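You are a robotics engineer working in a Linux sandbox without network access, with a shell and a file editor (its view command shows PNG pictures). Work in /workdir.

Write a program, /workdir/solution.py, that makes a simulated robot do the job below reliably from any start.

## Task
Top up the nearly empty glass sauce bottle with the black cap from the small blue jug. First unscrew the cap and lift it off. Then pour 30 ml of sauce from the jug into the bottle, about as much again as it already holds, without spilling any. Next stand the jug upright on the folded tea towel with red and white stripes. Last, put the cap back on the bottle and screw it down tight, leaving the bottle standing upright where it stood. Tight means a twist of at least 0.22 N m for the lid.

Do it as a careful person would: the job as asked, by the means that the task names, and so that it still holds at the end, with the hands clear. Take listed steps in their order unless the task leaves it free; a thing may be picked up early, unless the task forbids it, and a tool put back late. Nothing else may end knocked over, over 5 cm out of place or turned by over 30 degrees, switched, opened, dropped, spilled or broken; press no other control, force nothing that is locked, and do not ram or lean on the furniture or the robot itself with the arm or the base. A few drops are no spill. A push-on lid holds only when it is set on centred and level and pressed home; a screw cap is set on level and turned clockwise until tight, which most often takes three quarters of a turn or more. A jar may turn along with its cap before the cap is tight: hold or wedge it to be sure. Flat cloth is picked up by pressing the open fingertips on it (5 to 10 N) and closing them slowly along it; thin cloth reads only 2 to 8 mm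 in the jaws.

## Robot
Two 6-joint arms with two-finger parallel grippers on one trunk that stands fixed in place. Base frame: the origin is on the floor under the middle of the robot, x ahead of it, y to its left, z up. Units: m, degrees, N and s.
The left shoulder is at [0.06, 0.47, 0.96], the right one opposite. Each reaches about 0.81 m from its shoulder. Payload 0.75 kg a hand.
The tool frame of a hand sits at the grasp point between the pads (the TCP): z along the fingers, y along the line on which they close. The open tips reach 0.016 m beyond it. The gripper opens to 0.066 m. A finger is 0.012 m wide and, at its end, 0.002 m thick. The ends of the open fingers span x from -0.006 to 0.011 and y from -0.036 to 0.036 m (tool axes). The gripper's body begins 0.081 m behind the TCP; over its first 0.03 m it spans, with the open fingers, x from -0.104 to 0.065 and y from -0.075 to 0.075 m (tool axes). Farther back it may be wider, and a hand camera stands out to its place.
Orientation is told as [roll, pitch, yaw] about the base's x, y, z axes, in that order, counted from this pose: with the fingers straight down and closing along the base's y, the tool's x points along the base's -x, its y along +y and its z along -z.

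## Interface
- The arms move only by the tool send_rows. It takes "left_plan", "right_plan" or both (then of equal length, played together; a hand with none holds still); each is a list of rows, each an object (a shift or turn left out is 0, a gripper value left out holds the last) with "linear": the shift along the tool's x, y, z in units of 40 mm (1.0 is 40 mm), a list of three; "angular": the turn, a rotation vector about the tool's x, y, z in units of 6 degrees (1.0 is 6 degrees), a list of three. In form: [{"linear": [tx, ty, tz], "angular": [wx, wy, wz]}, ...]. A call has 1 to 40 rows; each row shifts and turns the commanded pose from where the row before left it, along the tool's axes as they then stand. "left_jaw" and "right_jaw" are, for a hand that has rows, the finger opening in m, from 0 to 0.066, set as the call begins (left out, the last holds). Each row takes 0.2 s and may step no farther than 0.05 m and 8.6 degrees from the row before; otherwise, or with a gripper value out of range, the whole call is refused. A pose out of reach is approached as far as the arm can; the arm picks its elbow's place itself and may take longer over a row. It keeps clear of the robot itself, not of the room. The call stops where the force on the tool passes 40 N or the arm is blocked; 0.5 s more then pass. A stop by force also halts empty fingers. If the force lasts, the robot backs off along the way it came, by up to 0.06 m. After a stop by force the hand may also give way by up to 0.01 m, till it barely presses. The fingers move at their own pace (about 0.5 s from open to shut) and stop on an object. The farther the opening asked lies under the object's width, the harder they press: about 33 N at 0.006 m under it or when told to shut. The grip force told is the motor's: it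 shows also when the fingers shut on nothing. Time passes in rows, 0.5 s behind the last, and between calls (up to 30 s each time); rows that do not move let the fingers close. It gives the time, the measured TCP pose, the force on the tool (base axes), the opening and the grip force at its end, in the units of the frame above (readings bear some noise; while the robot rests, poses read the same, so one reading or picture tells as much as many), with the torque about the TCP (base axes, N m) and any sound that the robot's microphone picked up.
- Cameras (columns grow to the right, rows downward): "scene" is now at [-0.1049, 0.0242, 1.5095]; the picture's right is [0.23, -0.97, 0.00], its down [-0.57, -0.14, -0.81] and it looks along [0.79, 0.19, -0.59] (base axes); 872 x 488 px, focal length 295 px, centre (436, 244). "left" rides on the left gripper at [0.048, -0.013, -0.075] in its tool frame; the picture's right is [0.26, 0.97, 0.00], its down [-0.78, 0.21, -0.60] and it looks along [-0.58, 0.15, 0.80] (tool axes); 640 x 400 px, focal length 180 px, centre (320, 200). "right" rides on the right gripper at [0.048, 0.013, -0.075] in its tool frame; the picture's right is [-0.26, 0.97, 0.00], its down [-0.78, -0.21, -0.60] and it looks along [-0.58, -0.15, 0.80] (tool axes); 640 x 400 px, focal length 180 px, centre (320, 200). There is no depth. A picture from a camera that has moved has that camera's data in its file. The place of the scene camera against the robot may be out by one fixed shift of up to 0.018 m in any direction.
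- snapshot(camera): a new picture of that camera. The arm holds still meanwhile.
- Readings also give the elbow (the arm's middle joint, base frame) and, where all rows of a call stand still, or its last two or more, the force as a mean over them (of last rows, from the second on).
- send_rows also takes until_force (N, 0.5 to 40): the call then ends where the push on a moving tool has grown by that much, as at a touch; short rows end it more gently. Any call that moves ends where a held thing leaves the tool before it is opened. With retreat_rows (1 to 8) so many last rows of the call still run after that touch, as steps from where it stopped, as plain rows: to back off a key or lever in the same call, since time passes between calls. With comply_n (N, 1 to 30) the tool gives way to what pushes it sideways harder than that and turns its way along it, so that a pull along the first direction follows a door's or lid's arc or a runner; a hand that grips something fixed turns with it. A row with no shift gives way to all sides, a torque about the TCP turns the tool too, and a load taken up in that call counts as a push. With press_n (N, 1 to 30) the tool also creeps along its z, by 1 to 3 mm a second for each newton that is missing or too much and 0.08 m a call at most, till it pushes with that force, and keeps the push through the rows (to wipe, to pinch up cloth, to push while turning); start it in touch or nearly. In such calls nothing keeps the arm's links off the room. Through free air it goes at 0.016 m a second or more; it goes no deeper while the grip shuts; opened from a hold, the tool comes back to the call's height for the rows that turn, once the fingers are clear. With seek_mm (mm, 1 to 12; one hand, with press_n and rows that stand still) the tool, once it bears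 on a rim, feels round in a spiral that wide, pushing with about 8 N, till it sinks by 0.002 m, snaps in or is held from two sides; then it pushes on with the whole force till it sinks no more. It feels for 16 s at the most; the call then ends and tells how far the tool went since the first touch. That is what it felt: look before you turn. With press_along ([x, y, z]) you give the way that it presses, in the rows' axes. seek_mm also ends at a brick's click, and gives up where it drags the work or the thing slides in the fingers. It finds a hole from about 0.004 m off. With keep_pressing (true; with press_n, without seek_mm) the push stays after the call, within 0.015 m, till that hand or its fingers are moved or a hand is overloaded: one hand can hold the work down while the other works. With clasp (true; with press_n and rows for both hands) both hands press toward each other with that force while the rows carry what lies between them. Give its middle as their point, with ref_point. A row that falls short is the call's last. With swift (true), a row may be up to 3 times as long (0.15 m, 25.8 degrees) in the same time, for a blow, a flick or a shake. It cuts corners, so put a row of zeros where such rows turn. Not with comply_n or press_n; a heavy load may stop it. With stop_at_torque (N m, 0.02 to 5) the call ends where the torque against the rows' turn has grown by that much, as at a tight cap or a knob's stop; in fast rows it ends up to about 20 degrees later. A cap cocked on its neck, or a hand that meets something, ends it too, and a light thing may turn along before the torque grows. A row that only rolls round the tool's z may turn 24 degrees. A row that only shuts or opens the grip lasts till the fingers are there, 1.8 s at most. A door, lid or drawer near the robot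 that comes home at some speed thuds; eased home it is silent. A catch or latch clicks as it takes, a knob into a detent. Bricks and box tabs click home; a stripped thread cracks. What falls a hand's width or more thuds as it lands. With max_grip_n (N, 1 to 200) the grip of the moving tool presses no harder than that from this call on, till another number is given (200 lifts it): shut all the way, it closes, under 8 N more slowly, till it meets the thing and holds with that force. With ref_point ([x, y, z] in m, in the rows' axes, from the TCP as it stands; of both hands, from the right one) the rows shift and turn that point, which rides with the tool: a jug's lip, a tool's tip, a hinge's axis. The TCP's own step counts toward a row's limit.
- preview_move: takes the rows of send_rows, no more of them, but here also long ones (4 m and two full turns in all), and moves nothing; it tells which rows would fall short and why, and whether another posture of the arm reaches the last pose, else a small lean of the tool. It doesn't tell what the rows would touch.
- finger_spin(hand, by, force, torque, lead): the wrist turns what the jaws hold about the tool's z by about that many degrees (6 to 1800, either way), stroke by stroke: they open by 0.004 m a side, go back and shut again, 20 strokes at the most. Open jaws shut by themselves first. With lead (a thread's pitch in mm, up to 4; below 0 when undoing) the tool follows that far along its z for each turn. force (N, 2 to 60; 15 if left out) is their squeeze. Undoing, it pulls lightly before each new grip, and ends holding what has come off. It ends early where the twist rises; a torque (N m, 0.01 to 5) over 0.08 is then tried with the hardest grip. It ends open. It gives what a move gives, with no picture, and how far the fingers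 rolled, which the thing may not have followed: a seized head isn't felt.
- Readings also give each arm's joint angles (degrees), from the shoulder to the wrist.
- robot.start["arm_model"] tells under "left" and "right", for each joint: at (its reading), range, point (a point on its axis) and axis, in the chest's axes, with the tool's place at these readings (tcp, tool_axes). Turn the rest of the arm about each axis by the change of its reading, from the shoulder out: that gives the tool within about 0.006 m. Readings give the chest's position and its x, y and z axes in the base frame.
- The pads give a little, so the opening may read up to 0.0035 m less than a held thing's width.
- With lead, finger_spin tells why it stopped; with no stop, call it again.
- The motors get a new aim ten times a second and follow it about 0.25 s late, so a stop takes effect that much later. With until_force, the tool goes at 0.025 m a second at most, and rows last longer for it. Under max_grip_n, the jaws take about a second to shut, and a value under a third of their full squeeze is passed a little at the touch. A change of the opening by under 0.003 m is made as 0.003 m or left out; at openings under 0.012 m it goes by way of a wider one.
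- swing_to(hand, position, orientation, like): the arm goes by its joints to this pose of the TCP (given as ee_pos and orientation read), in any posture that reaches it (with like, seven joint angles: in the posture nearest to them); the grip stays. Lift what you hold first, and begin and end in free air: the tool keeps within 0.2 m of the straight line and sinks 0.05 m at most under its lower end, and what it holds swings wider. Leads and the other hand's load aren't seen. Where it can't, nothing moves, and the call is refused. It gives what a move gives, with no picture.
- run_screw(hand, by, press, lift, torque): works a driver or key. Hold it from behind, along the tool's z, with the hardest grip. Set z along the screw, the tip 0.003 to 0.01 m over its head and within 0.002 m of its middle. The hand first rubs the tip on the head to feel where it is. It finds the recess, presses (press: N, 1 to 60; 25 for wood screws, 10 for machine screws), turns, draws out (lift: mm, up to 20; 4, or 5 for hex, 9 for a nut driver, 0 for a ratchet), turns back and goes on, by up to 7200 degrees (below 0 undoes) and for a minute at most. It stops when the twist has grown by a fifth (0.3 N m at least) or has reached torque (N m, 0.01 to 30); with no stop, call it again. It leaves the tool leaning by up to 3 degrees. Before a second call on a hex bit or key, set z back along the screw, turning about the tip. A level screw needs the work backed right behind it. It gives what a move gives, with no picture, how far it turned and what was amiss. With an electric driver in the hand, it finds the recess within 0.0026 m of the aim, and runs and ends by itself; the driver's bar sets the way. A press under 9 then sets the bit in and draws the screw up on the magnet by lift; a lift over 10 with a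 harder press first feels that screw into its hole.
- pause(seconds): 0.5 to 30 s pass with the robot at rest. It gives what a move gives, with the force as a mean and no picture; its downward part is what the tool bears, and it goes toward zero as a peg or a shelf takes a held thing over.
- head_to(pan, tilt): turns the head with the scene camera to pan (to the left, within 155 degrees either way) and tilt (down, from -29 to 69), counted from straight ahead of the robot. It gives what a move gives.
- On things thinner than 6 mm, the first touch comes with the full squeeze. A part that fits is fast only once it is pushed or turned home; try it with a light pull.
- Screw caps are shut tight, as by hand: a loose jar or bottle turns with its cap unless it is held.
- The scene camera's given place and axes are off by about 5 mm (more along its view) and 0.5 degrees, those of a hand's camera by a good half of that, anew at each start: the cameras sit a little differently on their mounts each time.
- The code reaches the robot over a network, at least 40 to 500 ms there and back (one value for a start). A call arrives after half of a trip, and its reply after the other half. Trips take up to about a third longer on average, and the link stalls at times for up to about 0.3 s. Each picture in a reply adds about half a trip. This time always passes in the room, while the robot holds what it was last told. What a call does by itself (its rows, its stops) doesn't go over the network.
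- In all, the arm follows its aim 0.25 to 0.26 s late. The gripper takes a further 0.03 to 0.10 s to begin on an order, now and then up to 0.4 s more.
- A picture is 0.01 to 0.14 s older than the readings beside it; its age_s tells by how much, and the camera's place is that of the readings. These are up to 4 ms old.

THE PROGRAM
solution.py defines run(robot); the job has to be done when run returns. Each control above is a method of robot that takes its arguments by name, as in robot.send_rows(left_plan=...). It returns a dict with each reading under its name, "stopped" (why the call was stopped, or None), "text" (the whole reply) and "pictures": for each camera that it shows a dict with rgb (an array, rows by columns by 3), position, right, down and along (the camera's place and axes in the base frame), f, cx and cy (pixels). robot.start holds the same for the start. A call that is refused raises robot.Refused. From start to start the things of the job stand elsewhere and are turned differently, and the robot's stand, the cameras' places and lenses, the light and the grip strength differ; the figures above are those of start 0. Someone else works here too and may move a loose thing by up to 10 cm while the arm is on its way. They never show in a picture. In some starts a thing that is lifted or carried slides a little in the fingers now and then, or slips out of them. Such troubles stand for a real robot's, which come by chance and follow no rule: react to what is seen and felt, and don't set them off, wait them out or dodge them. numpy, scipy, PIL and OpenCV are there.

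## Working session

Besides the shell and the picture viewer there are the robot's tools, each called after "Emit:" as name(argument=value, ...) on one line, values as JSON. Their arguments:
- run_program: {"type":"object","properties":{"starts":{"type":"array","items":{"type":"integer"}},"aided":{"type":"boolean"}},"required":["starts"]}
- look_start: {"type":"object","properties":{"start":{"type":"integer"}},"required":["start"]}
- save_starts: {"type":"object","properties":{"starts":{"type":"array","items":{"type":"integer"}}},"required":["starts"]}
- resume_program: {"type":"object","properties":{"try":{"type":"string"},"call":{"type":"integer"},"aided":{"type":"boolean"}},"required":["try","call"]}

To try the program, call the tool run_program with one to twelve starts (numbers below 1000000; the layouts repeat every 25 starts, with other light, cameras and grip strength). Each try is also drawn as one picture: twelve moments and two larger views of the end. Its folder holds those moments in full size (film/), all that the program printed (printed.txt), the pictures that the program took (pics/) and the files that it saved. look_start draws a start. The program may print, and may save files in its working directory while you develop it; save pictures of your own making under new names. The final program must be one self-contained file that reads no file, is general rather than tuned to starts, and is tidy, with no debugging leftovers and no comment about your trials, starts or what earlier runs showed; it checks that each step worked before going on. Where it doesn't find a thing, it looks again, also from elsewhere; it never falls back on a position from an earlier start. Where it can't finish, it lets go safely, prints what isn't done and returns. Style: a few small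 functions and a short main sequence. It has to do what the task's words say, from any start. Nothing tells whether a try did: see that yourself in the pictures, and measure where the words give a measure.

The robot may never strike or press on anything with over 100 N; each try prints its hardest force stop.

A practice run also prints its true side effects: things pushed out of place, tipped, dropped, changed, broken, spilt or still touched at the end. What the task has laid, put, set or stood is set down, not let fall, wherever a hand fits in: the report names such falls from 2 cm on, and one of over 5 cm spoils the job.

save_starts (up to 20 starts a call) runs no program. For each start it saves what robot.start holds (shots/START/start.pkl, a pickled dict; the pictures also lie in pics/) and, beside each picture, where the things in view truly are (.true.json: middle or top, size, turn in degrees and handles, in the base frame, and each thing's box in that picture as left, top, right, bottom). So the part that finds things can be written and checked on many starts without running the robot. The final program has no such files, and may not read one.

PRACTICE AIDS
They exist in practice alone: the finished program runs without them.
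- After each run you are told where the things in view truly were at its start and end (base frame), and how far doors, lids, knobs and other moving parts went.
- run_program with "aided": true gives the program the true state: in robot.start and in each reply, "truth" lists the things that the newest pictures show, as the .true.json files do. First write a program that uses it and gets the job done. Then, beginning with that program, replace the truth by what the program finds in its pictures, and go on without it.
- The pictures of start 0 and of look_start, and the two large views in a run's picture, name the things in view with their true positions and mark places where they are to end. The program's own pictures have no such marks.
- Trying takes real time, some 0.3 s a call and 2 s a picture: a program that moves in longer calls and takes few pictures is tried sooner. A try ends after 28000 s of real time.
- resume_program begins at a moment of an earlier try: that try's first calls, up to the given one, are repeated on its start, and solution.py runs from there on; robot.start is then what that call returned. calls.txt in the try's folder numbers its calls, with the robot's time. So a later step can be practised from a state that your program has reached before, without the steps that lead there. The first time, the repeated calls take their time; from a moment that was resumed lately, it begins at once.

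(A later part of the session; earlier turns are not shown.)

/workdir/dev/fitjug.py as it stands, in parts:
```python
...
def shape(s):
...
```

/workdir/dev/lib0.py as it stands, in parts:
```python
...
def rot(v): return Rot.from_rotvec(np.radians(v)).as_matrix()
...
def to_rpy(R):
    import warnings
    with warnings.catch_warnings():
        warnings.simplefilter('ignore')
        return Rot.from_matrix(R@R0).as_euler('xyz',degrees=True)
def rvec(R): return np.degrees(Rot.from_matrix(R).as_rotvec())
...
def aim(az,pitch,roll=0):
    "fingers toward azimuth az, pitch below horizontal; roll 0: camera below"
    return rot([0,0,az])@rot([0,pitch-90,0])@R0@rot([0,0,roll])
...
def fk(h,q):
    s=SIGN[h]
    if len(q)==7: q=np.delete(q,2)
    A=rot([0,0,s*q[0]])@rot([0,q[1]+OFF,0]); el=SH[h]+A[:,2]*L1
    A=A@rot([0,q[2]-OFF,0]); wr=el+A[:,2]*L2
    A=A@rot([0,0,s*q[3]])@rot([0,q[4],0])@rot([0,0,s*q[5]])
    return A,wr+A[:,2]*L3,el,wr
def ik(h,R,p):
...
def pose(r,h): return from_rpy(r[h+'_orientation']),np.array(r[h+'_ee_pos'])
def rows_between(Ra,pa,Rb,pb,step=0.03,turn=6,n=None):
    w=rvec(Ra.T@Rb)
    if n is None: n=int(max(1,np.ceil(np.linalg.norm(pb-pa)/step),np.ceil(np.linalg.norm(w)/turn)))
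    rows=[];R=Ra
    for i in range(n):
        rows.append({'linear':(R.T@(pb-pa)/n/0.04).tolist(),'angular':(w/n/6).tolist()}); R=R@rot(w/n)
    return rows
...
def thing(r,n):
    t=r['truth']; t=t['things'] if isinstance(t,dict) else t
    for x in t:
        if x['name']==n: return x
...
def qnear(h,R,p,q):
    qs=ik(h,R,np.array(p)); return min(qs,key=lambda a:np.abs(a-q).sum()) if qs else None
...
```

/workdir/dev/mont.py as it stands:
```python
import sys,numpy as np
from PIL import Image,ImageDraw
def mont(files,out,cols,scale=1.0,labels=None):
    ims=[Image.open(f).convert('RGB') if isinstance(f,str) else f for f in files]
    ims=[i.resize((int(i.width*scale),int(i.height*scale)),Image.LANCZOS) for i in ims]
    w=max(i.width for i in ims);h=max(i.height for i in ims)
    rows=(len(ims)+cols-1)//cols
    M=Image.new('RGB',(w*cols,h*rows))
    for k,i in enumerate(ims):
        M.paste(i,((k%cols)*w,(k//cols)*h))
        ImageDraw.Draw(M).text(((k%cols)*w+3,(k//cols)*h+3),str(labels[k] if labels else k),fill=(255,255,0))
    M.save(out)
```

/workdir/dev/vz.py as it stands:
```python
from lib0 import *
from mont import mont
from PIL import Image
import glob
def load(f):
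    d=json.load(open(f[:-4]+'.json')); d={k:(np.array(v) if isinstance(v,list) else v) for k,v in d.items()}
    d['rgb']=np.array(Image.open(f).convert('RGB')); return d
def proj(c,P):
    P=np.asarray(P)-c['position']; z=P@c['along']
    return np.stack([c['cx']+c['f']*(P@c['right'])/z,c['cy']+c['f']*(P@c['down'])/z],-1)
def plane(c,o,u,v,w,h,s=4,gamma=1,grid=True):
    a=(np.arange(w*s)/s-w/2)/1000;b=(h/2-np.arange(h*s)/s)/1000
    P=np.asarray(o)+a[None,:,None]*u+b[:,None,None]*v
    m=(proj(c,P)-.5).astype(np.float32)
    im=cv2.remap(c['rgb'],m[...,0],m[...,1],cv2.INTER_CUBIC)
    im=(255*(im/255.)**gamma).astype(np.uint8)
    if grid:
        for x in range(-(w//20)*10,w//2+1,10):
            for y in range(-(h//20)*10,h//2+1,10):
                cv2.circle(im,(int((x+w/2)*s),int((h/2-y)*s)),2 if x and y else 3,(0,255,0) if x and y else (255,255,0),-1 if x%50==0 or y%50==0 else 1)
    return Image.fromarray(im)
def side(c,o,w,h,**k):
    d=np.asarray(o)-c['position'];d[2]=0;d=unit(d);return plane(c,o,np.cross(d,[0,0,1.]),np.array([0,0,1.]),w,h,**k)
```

View /tmp/m.png

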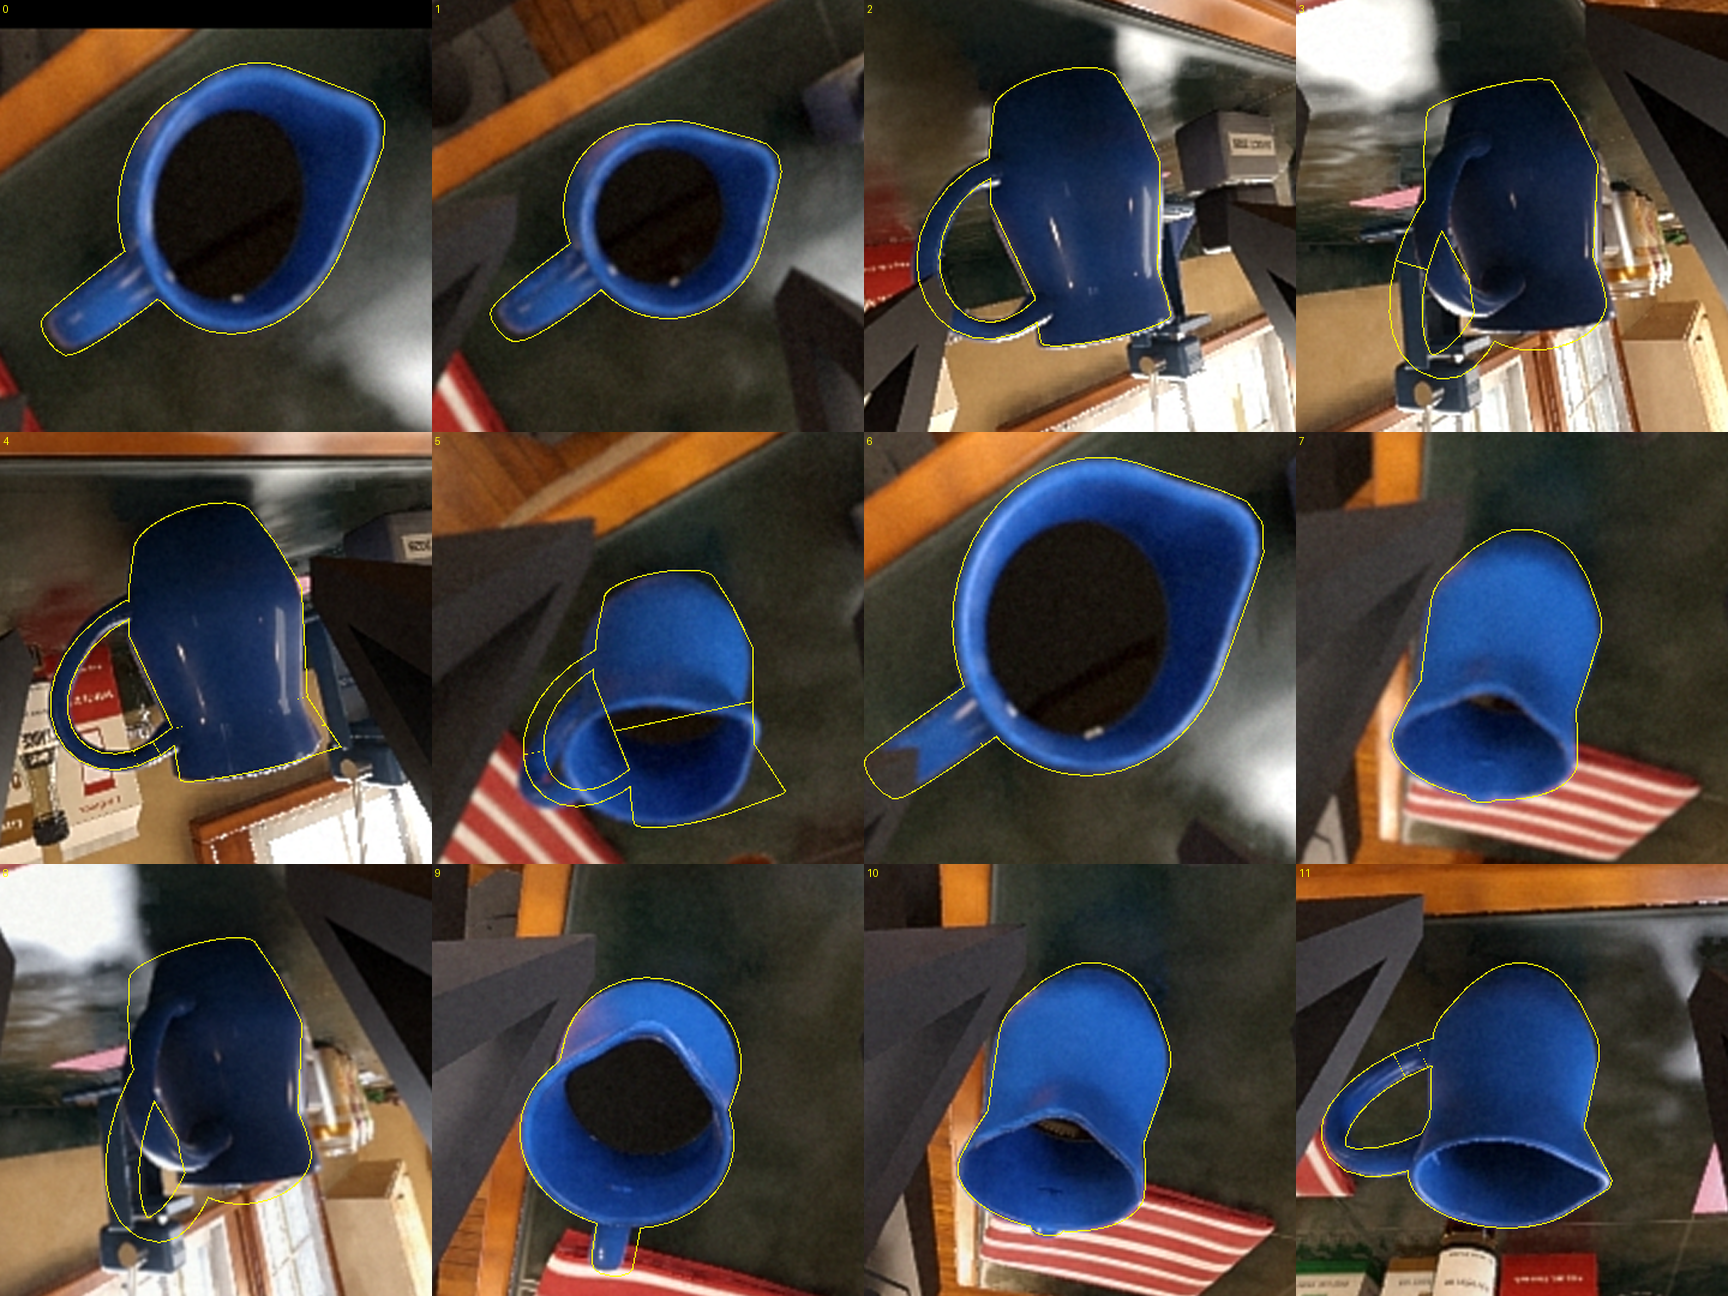

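```bash
cd /workdir/dev; cat > vis0.py <<'E'
TH=np.radians(np.arange(0,360,7.5))
def ring(z,r): return np.stack([r*np.cos(TH),r*np.sin(TH),z+0*TH],1)
def chain(rings): return [np.vstack(x)/1000 for x in zip(rings,rings[1:])]
def jug_shape(s):
    zs=[0,s[0],s[1],s[2],s[3],s[4],100]; rs=s[5:12]
    sp,z0,wid,dz=s[12:16]
    ang=np.abs((np.degrees(TH)+180)%360-180)
    bump=np.exp(-(ang/wid)**2)
    rings=[]
    for z,r in zip(zs,rs):
        k=np.clip((z-z0)/(100-z0),0,1)**s[24]
        rings.append(ring(z+dz*k*bump,r+sp*k*bump))
    P=np.array([[-26,s[16]],[s[17],s[18]],[s[19],s[20]],[-34,s[21]]])
    t=np.linspace(0,1,15)[:,None]; C=(1-t)**3*P[0]+3*t*(1-t)**2*P[1]+3*t*t*(1-t)*P[2]+t**3*P[3]
    T=np.gradient(C,axis=0);T/=np.linalg.norm(T,axis=1)[:,None]
    a=TH[::4]
    hr=[np.stack([c[0]-d[1]*s[22]*np.cos(a),s[23]*np.sin(a),c[1]+d[0]*s[22]*np.cos(a)],1) for c,d in zip(C,T)]
    return chain(rings)+chain(hr)
JS=np.array([16, 36.2, 60.8, 79.1, 91.0, 26.6, 32.4, 37.4, 32.0, 28.1, 29.4, 30.0, 9, 78, 22, 0, 81.1, -77.0, 107.6, -94.2, 42.6, 25.0, 3.4, 7., 1.2])
JUG=jug_shape(JS)
def proj(c,P):
    P=np.asarray(P)-c['position']; z=np.maximum(P@c['along'],1e-3)
    return np.stack([c['cx']+c['f']*(P@c['right'])/z,c['cy']+c['f']*(P@c['down'])/z],-1)
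def sample(im,u):
    u=(u-.5).astype(np.float32); return cv2.remap(im,u[...,0],u[...,1],cv2.INTER_LINEAR,borderMode=cv2.BORDER_REPLICATE)
def silhouette(c,hulls,R,p,k=1):
    m=np.zeros((c['rgb'].shape[0]*k,c['rgb'].shape[1]*k),np.uint8)
    for h in hulls:
        u=np.clip(proj(c,h@R.T+p),-4000,4000)
        cv2.fillConvexPoly(m,cv2.convexHull(np.round((u*k-.5)*16).astype(np.int32)),1,shift=4)
    return m
def outline(c,hulls,R,p,gap=1.5):
    X,N=[],[]
    for h in hulls:
        u=proj(c,h@R.T+p); i=cv2.convexHull(u.astype(np.float32),returnPoints=False)[:,0]; i=np.r_[i,i[0]]
        e=np.diff(u[i],axis=0); ln=np.linalg.norm(e,axis=1); cum=np.r_[0,np.cumsum(ln)]
        at=np.arange(gap/2,cum[-1],gap); k=np.searchsorted(cum,at)-1; t=((at-cum[k])/ln[k])[:,None]
        X.append(h[i[k]]*(1-t)+h[i[k+1]]*t); N.append(e[k,::-1]*[1,-1]/ln[k,None])
    X,N=np.vstack(X),np.vstack(N)
    keep=sample(silhouette(c,hulls,R,p,2),(proj(c,X@R.T+p)+N*.8)[None]*2)[0]==0
    return X[keep],N[keep]
def blue_edges(c,u,N,reach):
    s=np.arange(-reach-3,reach+3.1,.5)
    f=sample(c['rgb'].astype(np.float32),u[:,None]+s[None,:,None]*N[:,None])
    ch=f[...,2]-(f[...,0]+f[...,1])/2
    b=np.clip((ch/(f[...,2]+20)-.08)/.15,0,1)
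    ins=(b[:,:-12]+b[:,2:-10]+b[:,3:-9])/3; out=(b[:,12:]+b[:,10:-2]+b[:,9:-3])/3
    g=np.linalg.norm(f[:,7:-5]-f[:,5:-7],axis=2)+2*(ch[:,5:-7]-ch[:,7:-5])
    return s[6:-6],np.clip(ins-out,0,1)*np.sqrt(np.clip(g,0,None))/5
def best_offsets(s,score,reach):
    sc=score*np.exp(-.5*(s/reach)**2); k=np.clip(sc.argmax(1),1,len(s)-2); r=np.arange(len(k))
    a,b,c=score[r,k-1],score[r,k],score[r,k+1]
    d=np.clip((a-c)/np.minimum(2*(a-2*b+c),-1e-6),-.5,.5)
    return s[k]+d*(s[1]-s[0]),np.clip(b,0,1)**2
def fit(c,hulls,edges,R,p,sig=(.03,.03,.03,4,4,15),reaches=(12,10,8,6,4,3,2,2),mid=.05,hide=None):
    R0_,p0=R,p+R[:,2]*mid; W=1/np.array(sig)**2
    for reach in reaches:
        X,N=outline(c,hulls,R,p); P=X@R.T+p; u=proj(c,P); m=p+R[:,2]*mid
        d,w=best_offsets(*edges(c,u,N,reach),reach)
        if hide is not None: vis=sample(hide,u[None])[0]==0; w=w*vis
        else: vis=np.ones(len(w),bool)
        Jm=np.stack([((proj(c,P+1e-4*v)-u)*N).sum(1)/1e-4 for v in list(np.eye(3))+[np.cross(a,P-m)*np.pi/180 for a in np.eye(3)]],1)
        x0=np.r_[m-p0,rvec(R@R0_.T)]; x=np.zeros(6)
        for _ in range(5):
            ww=w/(1+((d-Jm@x)/(reach/4))**2)/(1+reach)**2
            x=np.linalg.solve(Jm.T@(ww[:,None]*Jm)+np.diag(W),Jm.T@(ww*d)-W*x0)
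        R=rot(x[3:])@R; p=m+x[:3]-R[:,2]*mid
    return R,p,(w*(np.abs(d-Jm@x)<1.2)).sum()/max(vis.sum(),1)
def blueness(c):
    f=cv2.GaussianBlur(c['rgb'],(0,0),.8).astype(np.float32)
    return np.clip(((f[...,2]-(f[...,0]+f[...,1])/2)/(f[...,2]+20)-.08)/.15,0,1)
def shift_to(c,hulls,R,p,score,reach):
    m=silhouette(c,hulls,R,p); t=m*1.5-cv2.dilate(m,np.ones((13,13)))*.5
    x,y,w,h=cv2.boundingRect(cv2.dilate(m,np.ones((13,13))))
    big=np.pad(score,reach); r=cv2.matchTemplate(big[y:y+h+2*reach,x:x+w+2*reach],t[y:y+h,x:x+w].astype(np.float32),cv2.TM_CCORR)
    dy,dx=np.array(np.unravel_index(r.argmax(),r.shape))-reach
    z=(p+R[:,2]*.05-c['position'])@c['along']
    return p+(c['right']*dx+c['down']*dy)*z/c['f']
def fit_jug(c,R,p,**k):
    return fit(c,JUG,blue_edges,R,shift_to(c,JUG,R,p,blueness(c),45),**k)
E
cat > t1.py <<'E'
from vz import *
exec(open('vis0.py').read())
import time
def overlay(c,hulls,R,p,half=90,k=2,mid=.05):
    u=proj(c,p+R[:,2]*mid)-half; g=np.stack(np.meshgrid(np.arange(2*half*k)/k+u[0],np.arange(2*half*k)/k+u[1]),-1).astype(np.float32)
    im=cv2.remap(c['rgb'],g[...,0]-.5,g[...,1]-.5,cv2.INTER_CUBIC); im=(255*(im/255.)**.7).astype(np.uint8)
    X,N=outline(c,hulls,R,p,2)
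    for a in (proj(c,X@R.T+p)-u)*k: cv2.circle(im,tuple(np.round(a).astype(int).tolist()),0,(255,255,0),-1)
    return Image.fromarray(im)
if __name__=='__main__':
    f=[x for r in ('003_start3','005_start3','005_start28') for x in sorted(glob.glob(f'../runs/{r}/pics/*.png')) if '000_' not in x and 'scene' not in x and not ('003_s' in x and ('008' in x or '010' in x))]
    J=np.array([.34,.187,.915]);RJ=rot([0,0,94]);C=[load(x) for x in f];s=JS.copy()
    PO=[fit_jug(c,RJ,J) for c in C]
    for it in range(8):
        H=jug_shape(s);A=np.zeros((25,25));b=np.zeros(25)
        Hs=[jug_shape(s+.1*e) for e in np.eye(25)];V=np.vstack(H);from scipy.spatial import cKDTree;T=cKDTree(V);dV=[(np.vstack(h)-V)/.1 for h in Hs]
        for i,c in enumerate(C):
            R,p,q=PO[i]=fit(c,H,blue_edges,PO[i][0],PO[i][1],reaches=(3,2))
            if q<.6: continue
            X,N=outline(c,H,R,p);P=X@R.T+p;u=proj(c,P);d,w=best_offsets(*blue_edges(c,u,N,3),3);w=w/(1+(d/.7)**2)
            dist,ix=T.query(X,k=[1,2,3,4,5,6]); ww=1/(dist+1e-4);ww/=ww.sum(1)[:,None]
            Jf=lambda vs:np.stack([((proj(c,P+1e-4*v)-u)*N).sum(1)/1e-4 for v in vs],1)
            Jp=Jf(list(np.eye(3)/1000)+[np.cross(a,P-p)*np.pi/180 for a in np.eye(3)]);Js=Jf([(v[ix]*ww[...,None]).sum(1)@R.T for v in dV])
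            App=Jp.T@(w[:,None]*Jp)+np.eye(6)*.05;Asp=Js.T@(w[:,None]*Jp)
            A+=Js.T@(w[:,None]*Js)-Asp@np.linalg.solve(App,Asp.T); b+=Js.T@(w*d)-Asp@np.linalg.solve(App,Jp.T@(w*d))
        A[7,7]+=1e4
        s=s+np.linalg.solve(A+np.eye(25)*1,b); print(np.mean([x[2] for x in PO]).round(3),s.round(1).tolist())
    for x,(R,p,q) in zip(f,PO): print(x[-22:],((p+R[:,2]*.05-J-[0,0,.05])*1000).round(1),rvec(R@RJ.T).round(1),round(q,2))
    ims=[overlay(c,H,R,p) for c,(R,p,q) in zip(C,PO)]
    mont(ims[:3]+ims[4:15:2]+ims[-3:],'/tmp/m.png',4,1.1); print(np.vstack(H).min(0),np.vstack(H).max(0))
E
time python3 t1.py
```

```text
0.845 [15.9, 36.5, 60.4, 78.5, 90.7, 26.6, 32.5, 37.4, 32.5, 28.5, 29.7, 30.2, 8.2, 78.3, 20.0, 0.5, 81.5, -76.1, 106.6, -93.2, 42.9, 24.8, 3.7, 6.9, 0.9]
0.886 [16.0, 36.7, 60.2, 78.0, 91.0, 26.6, 32.6, 37.4, 32.9, 28.7, 29.8, 30.4, 8.0, 78.4, 18.9, 0.9, 81.7, -75.8, 106.2, -93.1, 43.1, 24.9, 3.8, 6.9, 0.7]
0.893 [16.1, 36.9, 60.0, 77.7, 91.2, 26.5, 32.6, 37.4, 33.1, 28.8, 29.8, 30.5, 8.0, 78.4, 18.6, 1.1, 81.8, -75.6, 106.1, -93.0, 43.3, 25.0, 3.8, 6.9, 0.5]
0.894 [16.1, 36.9, 59.6, 77.5, 91.5, 26.5, 32.6, 37.4, 33.4, 28.9, 29.9, 30.5, 8.0, 78.4, 18.4, 1.3, 81.8, -75.4, 106.1, -93.1, 43.5, 25.1, 3.9, 6.9, 0.4]
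0.894 [16.1, 37.0, 59.6, 77.4, 91.8, 26.5, 32.6, 37.4, 33.5, 28.9, 29.9, 30.6, 8.0, 78.4, 18.4, 1.3, 81.8, -75.2, 106.1, -93.2, 43.7, 25.1, 3.9, 6.8, 0.4]
0.893 [16.1, 36.9, 59.5, 77.3, 92.0, 26.5, 32.6, 37.4, 33.6, 28.9, 29.9, 30.6, 8.0, 78.4, 18.3, 1.3, 81.8, -75.1, 106.2, -93.3, 43.9, 25.1, 3.9, 6.8, 0.3]
0.895 [16.1, 36.8, 59.3, 77.3, 92.2, 26.5, 32.7, 37.4, 33.6, 28.9, 29.9, 30.6, 8.0, 78.4, 18.3, 1.4, 81.8, -74.9, 106.2, -93.4, 44.1, 25.1, 3.9, 6.8, 0.3]
0.895 [16.1, 36.8, 59.2, 77.2, 92.4, 26.5, 32.7, 37.4, 33.7, 29.0, 29.9, 30.6, 8.0, 78.4, 18.3, 1.4, 81.8, -74.8, 106.2, -93.5, 44.1, 25.1, 3.9, 6.8, 0.3]
art3/pics/002_left.png [ 4. 17.  4.] [-0.7  0.2 -2. ] 0.96
art3/pics/004_left.png [ 1.3 15.1  3.2] [-1.5  0.7 -1.8] 0.96
rt3/pics/017_right.png [13.9  1.8 -4.3] [-2.9  4.  -2.3] 0.82
rt3/pics/020_right.png [ 9.   3.3 -9.6] [-3.4  4.5 -3.2] 0.82
rt3/pics/005_right.png [0.7 9.9 5.9] [1.  3.2 0.4] 0.75
rt3/pics/008_right.png [ 8.6  5.1 -2.5] [-1.8  2.4 -0.2] 0.89
rt3/pics/012_right.png [ 7.1  4.6 -7.9] [-3.2  4.7 -1. ] 0.92
rt3/pics/015_right.png [  4.9  10.2 -11.5] [-3.3  4.4 -1.6] 0.89
art3/pics/023_left.png [-2.6 16.5  4.5] [-0.5  0.4 -1.1] 0.96
art3/pics/027_left.png [ 1.3 16.3  3.3] [-1.1  0.3 -1.7] 0.88
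art3/pics/031_left.png [ 3.3 16.2  2.9] [-2.   0.4 -2.2] 0.82
art3/pics/035_left.png [-1.4 17.5  3.4] [ 0.6  0.1 -3.6] 0.89
art3/pics/038_left.png [-0.8 18.   4.2] [-1.5 -0.7 -3.5] 0.98
art3/pics/042_left.png [-4.7 17.1  4.1] [-0.  -0.9  0. ] 0.9
t28/pics/004_right.png [ 0.1 12.4  1.8] [0.9 2.7 0.1] 0.79
t28/pics/008_right.png [ 9.5  8.8 -6.7] [-2.6  2.5  0.3] 0.86
t28/pics/011_right.png [  8.9   7.9 -12.3] [-3.9  4.8 -0.7] 0.86
t28/pics/015_right.png [  7.1  12.9 -15.2] [-3.4  3.6 -1.3] 0.88
rt28/pics/022_left.png [-8.4 14.8  2.9] [-1.3  0.3 -1.1] 0.97
rt28/pics/026_left.png [-5.1 15.5  2.4] [-1.1  0.7 -1.6] 0.94
rt28/pics/029_left.png [-1.9 14.8  1.4] [-3.1 -1.2 -2.4] 0.81
rt28/pics/033_left.png [-8.1 21.8  2.9] [-0.8  0.8 -5.2] 0.99
rt28/pics/036_left.png [-7.  22.2  2.7] [-1.4 -0.  -5.4] 0.95
rt28/pics/040_left.png [-9.5 15.1  1.7] [-0.7 -0.5 -3. ] 0.98
[-0.07505638 -0.03742577  0.        ] [0.03858025 0.03742577 0.10137199]
real	0m6.265s
user	0m6.152s
sys	0m0.213s
```

View /tmp/m.png

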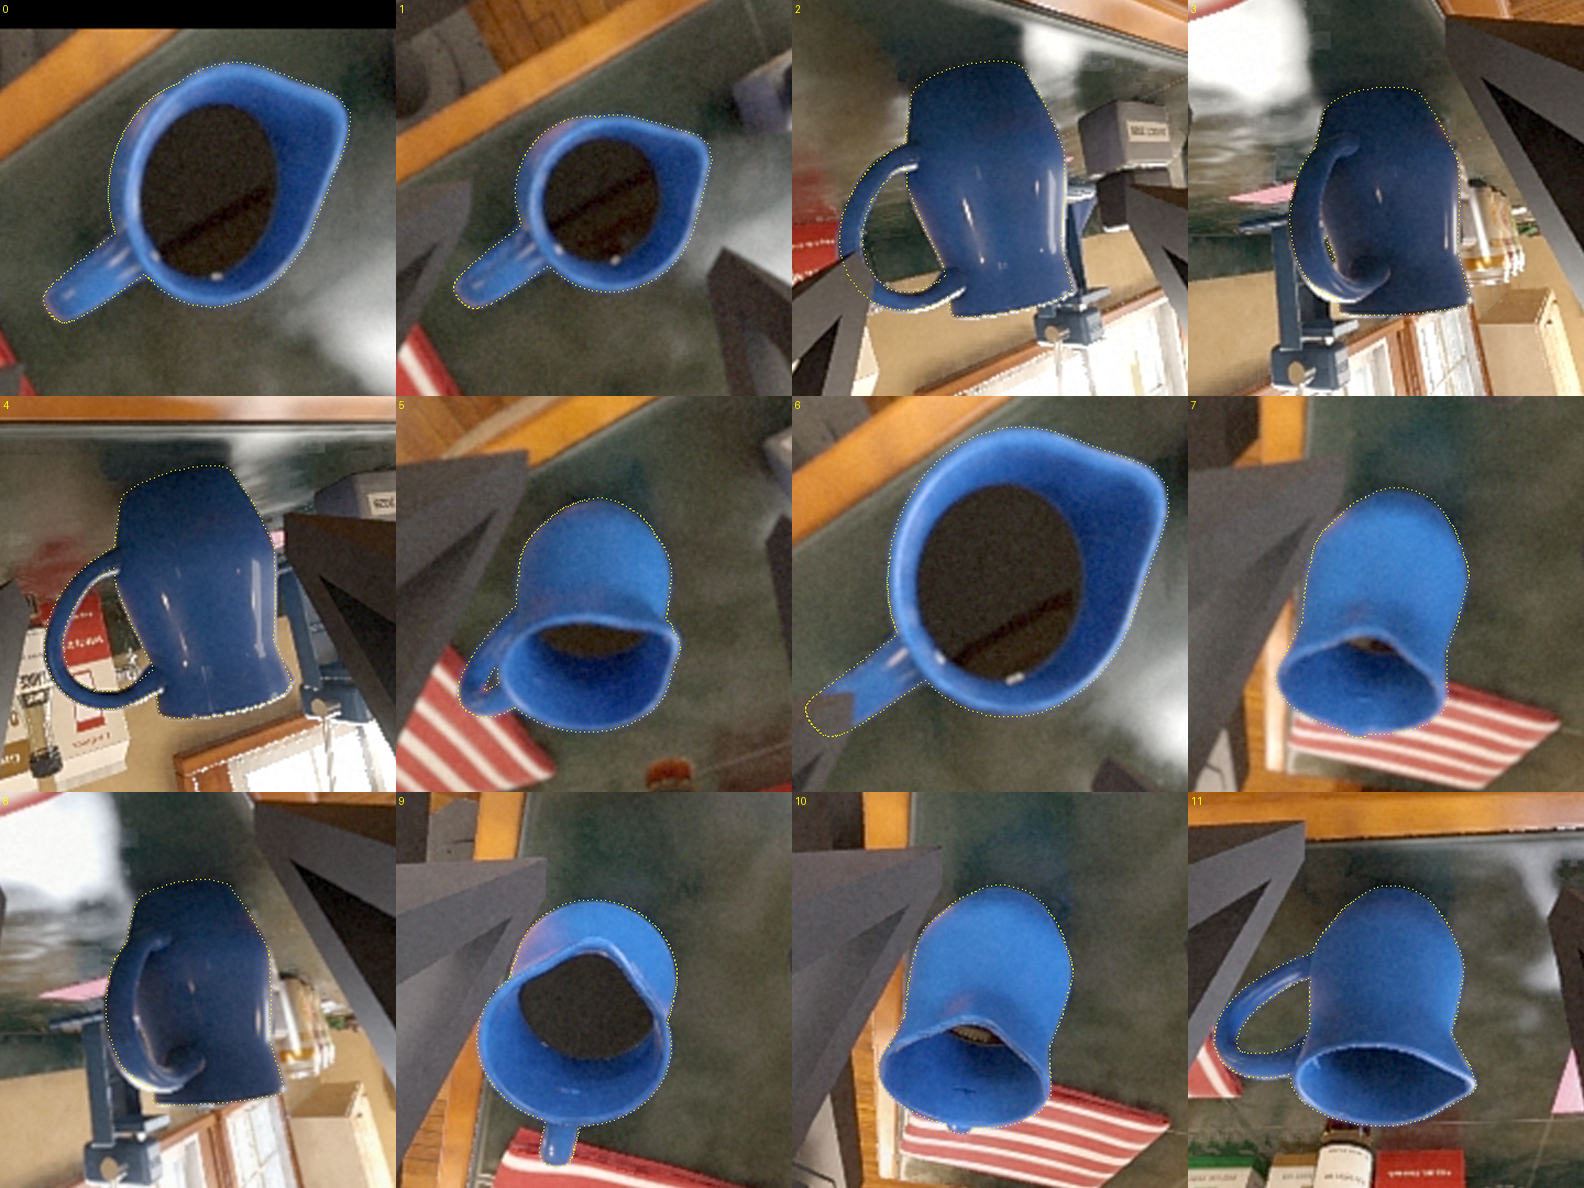

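```bash
cd /workdir/dev; sed -i 's/^JS=.*/JS=np.array([16.0,36.6,59.4,77.3,91.5,26.4,32.5,37.3,33.4,28.8,29.8,30.4,8.2,78.4,18.4,0.8,81.4,-74.8,105.6,-93.2,43.6,25.0,3.8,6.8,0.4])/' vis0.py
cat > arm0.py <<'E'
PLAY=np.array([.2,1.1,.6,.2,.45,.45]); SAG=np.array([0,-1.1,-.4,0,-.15,0])
def between(A,B,step=.02,turn=5):
    w=rvec(B[0]@A[0].T); n=int(max(1,np.ceil(np.linalg.norm(B[1]-A[1])/step),np.ceil(np.linalg.norm(w)/turn)))
    return [(rot(w*t)@A[0],A[1]+(B[1]-A[1])*t) for t in np.arange(1,n+1)/n]
class Hand:
    def __init__(s,robot,h):
        s.r,s.h=robot,h; s.side=np.zeros(6); s.read(robot.start)
    def read(s,r):
        s.last=r; s.R,s.p=pose(r,s.h); q=np.delete(r[s.h+'_joint angles'],2).astype(float)
        for _ in range(2):
            R,p=fk(s.h,q)[:2]; Jm=np.array([np.r_[(fk(s.h,q+.01*e)[1]-p)*1000,rvec(fk(s.h,q+.01*e)[0]@R.T)]/.01 for e in np.eye(6)]).T
            q=q+np.linalg.solve(Jm.T@Jm+np.eye(6)*.3,Jm.T@np.r_[(s.p-p)*1000,rvec(s.R@R.T)])
        s.q=q; s.F=np.array(r[s.h+'_ft_force']); s.w=r[s.h+'_grip_width']; return r
    def joints(s,poses):
        qs=[s.q]
        for R,p in poses:
            q=qnear(s.h,R,p,qs[-1])
            if q is None or np.abs(q-qs[-1]).max()>60: raise RuntimeError(f'no path {p} {qs[-1]} {q}')
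            qs.append(q)
        return qs[1:]
    def run(s,qs,jaw=None,still=0,**kw):
        side,ref=s.side,s.q; aims=[s.q+SAG+PLAY*side]
        for q in qs:
            mv=np.abs(q-ref)>.06; side=np.where(mv,np.sign(q-ref),side); ref=np.where(mv,q,ref); aims.append(ref+SAG+PLAY*side)
        P=[fk(s.h,a)[:2] for a in aims]; rows=[]
        for A,B in zip(P,P[1:]): rows+=rows_between(*A,*B,step=.048,turn=8.4)
        rows+=[{}]*still
        for i in range(0,len(rows),40):
            a={s.h+'_plan':rows[i:i+40]}
            if jaw is not None: a[s.h+'_jaw']=jaw
            s.read(s.r.send_rows(**a,**kw))
            if s.last['stopped']: print('STOP',s.last['stopped']); break
        s.side=np.clip((aims[-1]-SAG-s.q)/PLAY,-1,1)*(not s.last['stopped'])
    def go(s,R,p,n=3,tol=.0008,step=.02,turn=5,**kw):
        p=np.array(p,float); s.run(s.joints(between((s.R,s.p),(R,p),step,turn)),**kw); e=[]
        for i in range(n+1):
            e.append(round(np.linalg.norm(s.p-p)*1000,1))
            if i==n or s.last['stopped'] or (np.linalg.norm(s.p-p)<tol and np.linalg.norm(rvec(R@s.R.T))<.5): break
            s.run(s.joints([(R,p)]))
        if VERB: print('  go',s.h,[float(x) for x in e],s.q.round(0))
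    def swing(s,R,p,flip=None):
        qs=ik(s.h,R,np.array(p)); q=min(qs,key=lambda q:np.abs(q-s.q).sum()) if flip is None else [q for q in qs if (q[4]<0)==flip][0]
        q0=s.q; s.read(s.r.swing_to(hand=s.h,position=list(map(float,p)),orientation=to_rpy(R).tolist(),like=np.insert(q,2,0).tolist())); s.side=np.sign(q-q0)
    def grip(s,w,**kw): s.read(s.r.send_rows(**{s.h+'_plan':[{}]*3,s.h+'_jaw':w},**kw))
    def look(s,cam=None): return s.read(s.r.snapshot(camera=cam or s.h))['pictures'][cam or s.h]
VERB=True
E
cat > e4.py <<'E'
def run(robot):
    L=Hand(robot,'left');A=Hand(robot,'right')
    t=thing(robot.start,'cream jug'); pj=np.array(t['centre'])-[0,0,.05]; Rj=rot([0,0,t['yaw']+180])
    mode={3:0,28:1,53:2,78:3}
    m=int(np.argmin([abs(robot.start['head pan, tilt'][0]-x) for x in PANS]))
    pit,pt,phi=[(25,[0.0,0,.079],0),(30,[-.066,0,.072],0),(60,[-.052,0,.086],0),(50,[0.0,0,.079],0)][m]
    print('MODE',m)
    def tgt(back): R=Rj@aim(phi,pit); return R,pj+Rj@pt-R[:,2]*back
    R,p=tgt(.09 if pt[0]<-.01 else .12); A.swing(R,p+[0,0,.05])
    for back in ((.08,.04,.02) if pt[0]<-.01 else (.1,.06,.035)):
        A.go(*tgt(back),n=1); Rj,pj,q=fit_jug(A.look(),Rj,pj); print('jug',pj.round(4),rvec(Rj).round(1),round(q,2))
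    A.go(*tgt(.025)); A.go(*tgt(0),step=.008); A.look(); A.grip(0); print(A.last['text'])
    def rep(tag):
        c=A.look(); t=thing(A.last,'cream jug'); R,p,q=fit(c,JUG,blue_edges,A.R@Rh,A.p+A.R@ph,sig=(.01,.01,.01,10,10,10),reaches=(20,16,12,8,6,4,3,2))
        print(tag,'w',A.w,'inhand',(A.R.T@(p+R@pt-A.p)*1000).round(1),rvec((A.R@Rh).T@R).round(1),round(q,2),'true',t['centre'],t['yaw'],t['tilt'],'read',(A.p+A.R@(ph+Rh[:,2]*.05)).round(3),{k:v for k,v in t.items() if k not in('centre','yaw','tilt','name','size','box','handles','foot_top_z')},[l for l in A.last['text'].split('\n') if 'sound' in l or 'hear' in l])
    Rh,ph=A.R.T@Rj,A.R.T@(pj-A.p); rep('shut')
    A.go(A.R,A.p+[0,0,.05],n=1); rep('lift')
    LIP=np.array([.0385,0,.1]); W=np.array([.37,-.14,1.09])
    def pp(tilt):
        Rj=rot([0,0,47])@rot([0,tilt,0]); R=Rj@Rh.T; return R,W-Rj@LIP-R@ph
    A.go(*pp(0),n=1); rep('there')
    L.swing(aim(-60,45),[.3,.0,1.15]); L.go(aim(-60,38),[.31,-.04,1.05],n=1)
    for tilt in range(10,90,5):
        if tilt<40 and tilt%10: continue
        if not ik('right',*pp(tilt+2)): break
        A.go(*pp(tilt),n=1,turn=3); L.look(); rep(tilt)
E
python3 -c "
print(open('../runs/005_start3/calls.txt').read()[:50])"
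cd ..; echo "PANS=[-5.1,16.1,99,99]" > dev/cfg.py; cat dev/lib0.py dev/vis0.py dev/arm0.py dev/cfg.py dev/e4.py > solution.py
```

```text
1 2.2 s swing_to
2 4.1 s send_rows
3 5.3 s send_ro
```

Emit:
run_program(starts=[3,28], aided=true)

```text
start 3: the program crashed; ended at 6 s after 4 calls; force stops 0; side effects: none; picture: runs/006_start3/film.png
truly, at the start (base frame, m): hot sauce bottle middle [0.571, 0.138, 0.999], turned -119.0 degrees; cream jug middle [0.34, 0.187, 0.965], turned -86.0 degrees; folded tea towel middle [0.401, -0.012, 0.923], turned -97.0 degrees; lid middle [0.571, 0.138, 1.078], turned -119.0 degrees; empty seltzer can middle [0.368, 0.55, 0.976], turned -90.0 degrees; date stamp middle [0.344, 0.34, 0.954], turned -90.0 degrees; empty seltzer can middle [0.368, 0.635, 0.976], turned -90.0 degrees; empty seltzer can middle [0.368, 0.72, 0.976], turned -90.0 degrees; label card middle [0.504, 0.37, 0.916], turned 0.0 degrees; can crusher ram middle [0.628, 0.6, 1.134], slid to -0.0 (shut 0.0, open 0.126); can crusher lever middle [0.675, 0.556, 1.301], turned to -0.0 degrees (shut 0.0, open 115.0)
truly, at the end (base frame, m): hot sauce bottle middle [0.571, 0.138, 0.999], turned -119.0 degrees; cream jug middle [0.34, 0.187, 0.965], turned -86.0 degrees; folded tea towel middle [0.401, -0.012, 0.923], turned -97.0 degrees; lid middle [0.571, 0.138, 1.078], turned -119.0 degrees; empty seltzer can middle [0.368, 0.55, 0.976], turned -90.0 degrees; date stamp middle [0.344, 0.34, 0.954], turned -90.0 degrees; empty seltzer can middle [0.368, 0.635, 0.976], turned -90.0 degrees; empty seltzer can middle [0.368, 0.72, 0.976], turned -90.0 degrees; label card middle [0.504, 0.37, 0.916], turned 0.0 degrees; can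 crusher ram middle [0.628, 0.6, 1.134], slid to -0.0 (shut 0.0, open 0.126); empty carton middle [0.7, 0.085, 1.032], turned -90.0 degrees; returns cupboard drawer middle [0.489, 0.32, 0.751], slid to 0.0 (shut 0.0, open 0.42); empty carton middle [0.7, 0.2, 1.032], turned -90.0 degrees; empty carton middle [0.7, -0.03, 1.032], turned -90.0 degrees; can crusher lever middle [0.675, 0.556, 1.301], turned to -0.0 degrees (shut 0.0, open 115.0)
truly, parts that move: can crusher ram slides from 0 (shut) to 126 (open) mm: -0 at the start, -0 to -0 on the way, -0 at the end; can crusher lever turns from 0 (shut) to 115 (open) degrees: -0 at the start, -0 to -0 on the way, -0 at the end; returns cupboard drawer slides from 0 (shut) to 420 (open) mm: 0 at the start, 0 to 0 on the way, 0 at the end
MODE 0
  go right [3.1, 6.1] [ 52.  29.  76.  69.  40. -83.]
Traceback (most recent call last):
  File "solution.py", line 231, in run
    A.go(*tgt(back),n=1); Rj,pj,q=fit_jug(A.look(),Rj,pj); print('jug',pj.round(4),rvec(Rj).round(1),round(q,2))
                                          ~~~~~~^^
  File "solution.py", line 218, in look
    def look(s,cam=None): return s.read(s.r.snapshot(camera=cam or s.h))['pictures'][cam or s.h]
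                                 ~~~~~~^^^^^^^^^^^^^^^^^^^^^^^^^^^^^^^^^
  File "solution.py", line 182, in read
    s.last=r; s.R,s.p=pose(r,s.h); q=np.delete(r[s.h+'_joint angles'],2).astype(float)
                      ~~~~^^^^^^^
  File "solution.py", line 42, in pose
    def pose(r,h): return from_rpy(r[h+'_orientation']),np.array(r[h+'_ee_pos'])
                                   ~^^^^^^^^^^^^^^^^^^
KeyError: 'right_orientation'

start 28: the program crashed; ended at 5 s after 4 calls; force stops 0; side effects: none; picture: runs/006_start28/film.png
truly, at the start (base frame, m): hot sauce bottle middle [0.571, 0.138, 0.999], turned -119.0 degrees; cream jug middle [0.34, 0.187, 0.965], turned -86.0 degrees; folded tea towel middle [0.401, -0.012, 0.923], turned -97.0 degrees; lid middle [0.571, 0.138, 1.078], turned -119.0 degrees; empty seltzer can middle [0.368, 0.55, 0.976], turned -90.0 degrees; date stamp middle [0.344, 0.34, 0.954], turned -90.0 degrees; empty seltzer can middle [0.368, 0.635, 0.976], turned -90.0 degrees; empty seltzer can middle [0.368, 0.72, 0.976], turned -90.0 degrees; label card middle [0.504, 0.37, 0.916], turned 0.0 degrees; can crusher ram middle [0.628, 0.6, 1.134], slid to -0.0 (shut 0.0, open 0.126); can crusher lever middle [0.675, 0.556, 1.301], turned to -0.0 degrees (shut 0.0, open 115.0)
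truly, at the end (base frame, m): hot sauce bottle middle [0.571, 0.138, 0.999], turned -119.0 degrees; cream jug middle [0.34, 0.187, 0.965], turned -86.0 degrees; folded tea towel middle [0.401, -0.012, 0.923], turned -97.0 degrees; lid middle [0.571, 0.138, 1.078], turned -119.0 degrees; empty seltzer can middle [0.368, 0.55, 0.976], turned -90.0 degrees; date stamp middle [0.344, 0.34, 0.954], turned -90.0 degrees; empty seltzer can middle [0.368, 0.635, 0.976], turned -90.0 degrees; empty seltzer can middle [0.368, 0.72, 0.976], turned -90.0 degrees; label card middle [0.504, 0.37, 0.916], turned 0.0 degrees; can crusher ram middle [0.628, 0.6, 1.134], slid to -0.0 (shut 0.0, open 0.126); empty carton middle [0.7, 0.085, 1.032], turned -90.0 degrees; empty carton middle [0.7, -0.03, 1.032], turned -90.0 degrees; empty carton middle [0.7, 0.2, 1.032], turned -90.0 degrees; returns cupboard drawer middle [0.489, 0.32, 0.751], slid to 0.0 (shut 0.0, open 0.42); can crusher lever middle [0.675, 0.556, 1.301], turned to -0.0 degrees (shut 0.0, open 115.0)
truly, parts that move: can crusher ram slides from 0 (shut) to 126 (open) mm: -0 at the start, -0 to -0 on the way, -0 at the end; can crusher lever turns from 0 (shut) to 115 (open) degrees: -0 at the start, -0 to -0 on the way, -0 at the end; returns cupboard drawer slides from 0 (shut) to 420 (open) mm: 0 at the start, 0 to 0 on the way, 0 at the end
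MODE 1
  go right [2.1, 1.9] [ 49.  24.  83.  63.  43. -81.]
Traceback (most recent call last):
  File "solution.py", line 231, in run
    A.go(*tgt(back),n=1); Rj,pj,q=fit_jug(A.look(),Rj,pj); print('jug',pj.round(4),rvec(Rj).round(1),round(q,2))
                                          ~~~~~~^^
  File "solution.py", line 218, in look
    def look(s,cam=None): return s.read(s.r.snapshot(camera=cam or s.h))['pictures'][cam or s.h]
                                 ~~~~~~^^^^^^^^^^^^^^^^^^^^^^^^^^^^^^^^^
  File "solution.py", line 182, in read
    s.last=r; s.R,s.p=pose(r,s.h); q=np.delete(r[s.h+'_joint angles'],2).astype(float)
                      ~~~~^^^^^^^
  File "solution.py", line 42, in pose
    def pose(r,h): return from_rpy(r[h+'_orientation']),np.array(r[h+'_ee_pos'])
                                   ~^^^^^^^^^^^^^^^^^^
KeyError: 'right_orientation'
```

```bash
cd /workdir; python3 - <<'E'
s=open('dev/arm0.py').read()
s=s.replace("def look(s,cam=None): return s.read(s.r.snapshot(camera=cam or s.h))['pictures'][cam or s.h]","def look(s,cam=None):\n        s.shot=s.r.snapshot(camera=cam or s.h); return s.shot['pictures'][cam or s.h]")
open('dev/arm0.py','w').write(s)
s=open('dev/e4.py').read()
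s=s.replace("t=thing(A.last,'cream jug'); R,p,q","t=thing(A.shot,'cream jug') or thing(A.last,'cream jug'); R,p,q").replace("A.grip(0); print(A.last['text'])","A.grip(0); print(A.shot.keys(),A.shot['text'])")
open('dev/e4.py','w').write(s)
E
cat dev/lib0.py dev/vis0.py dev/arm0.py dev/cfg.py dev/e4.py > solution.py
```

```text
(no output)
```

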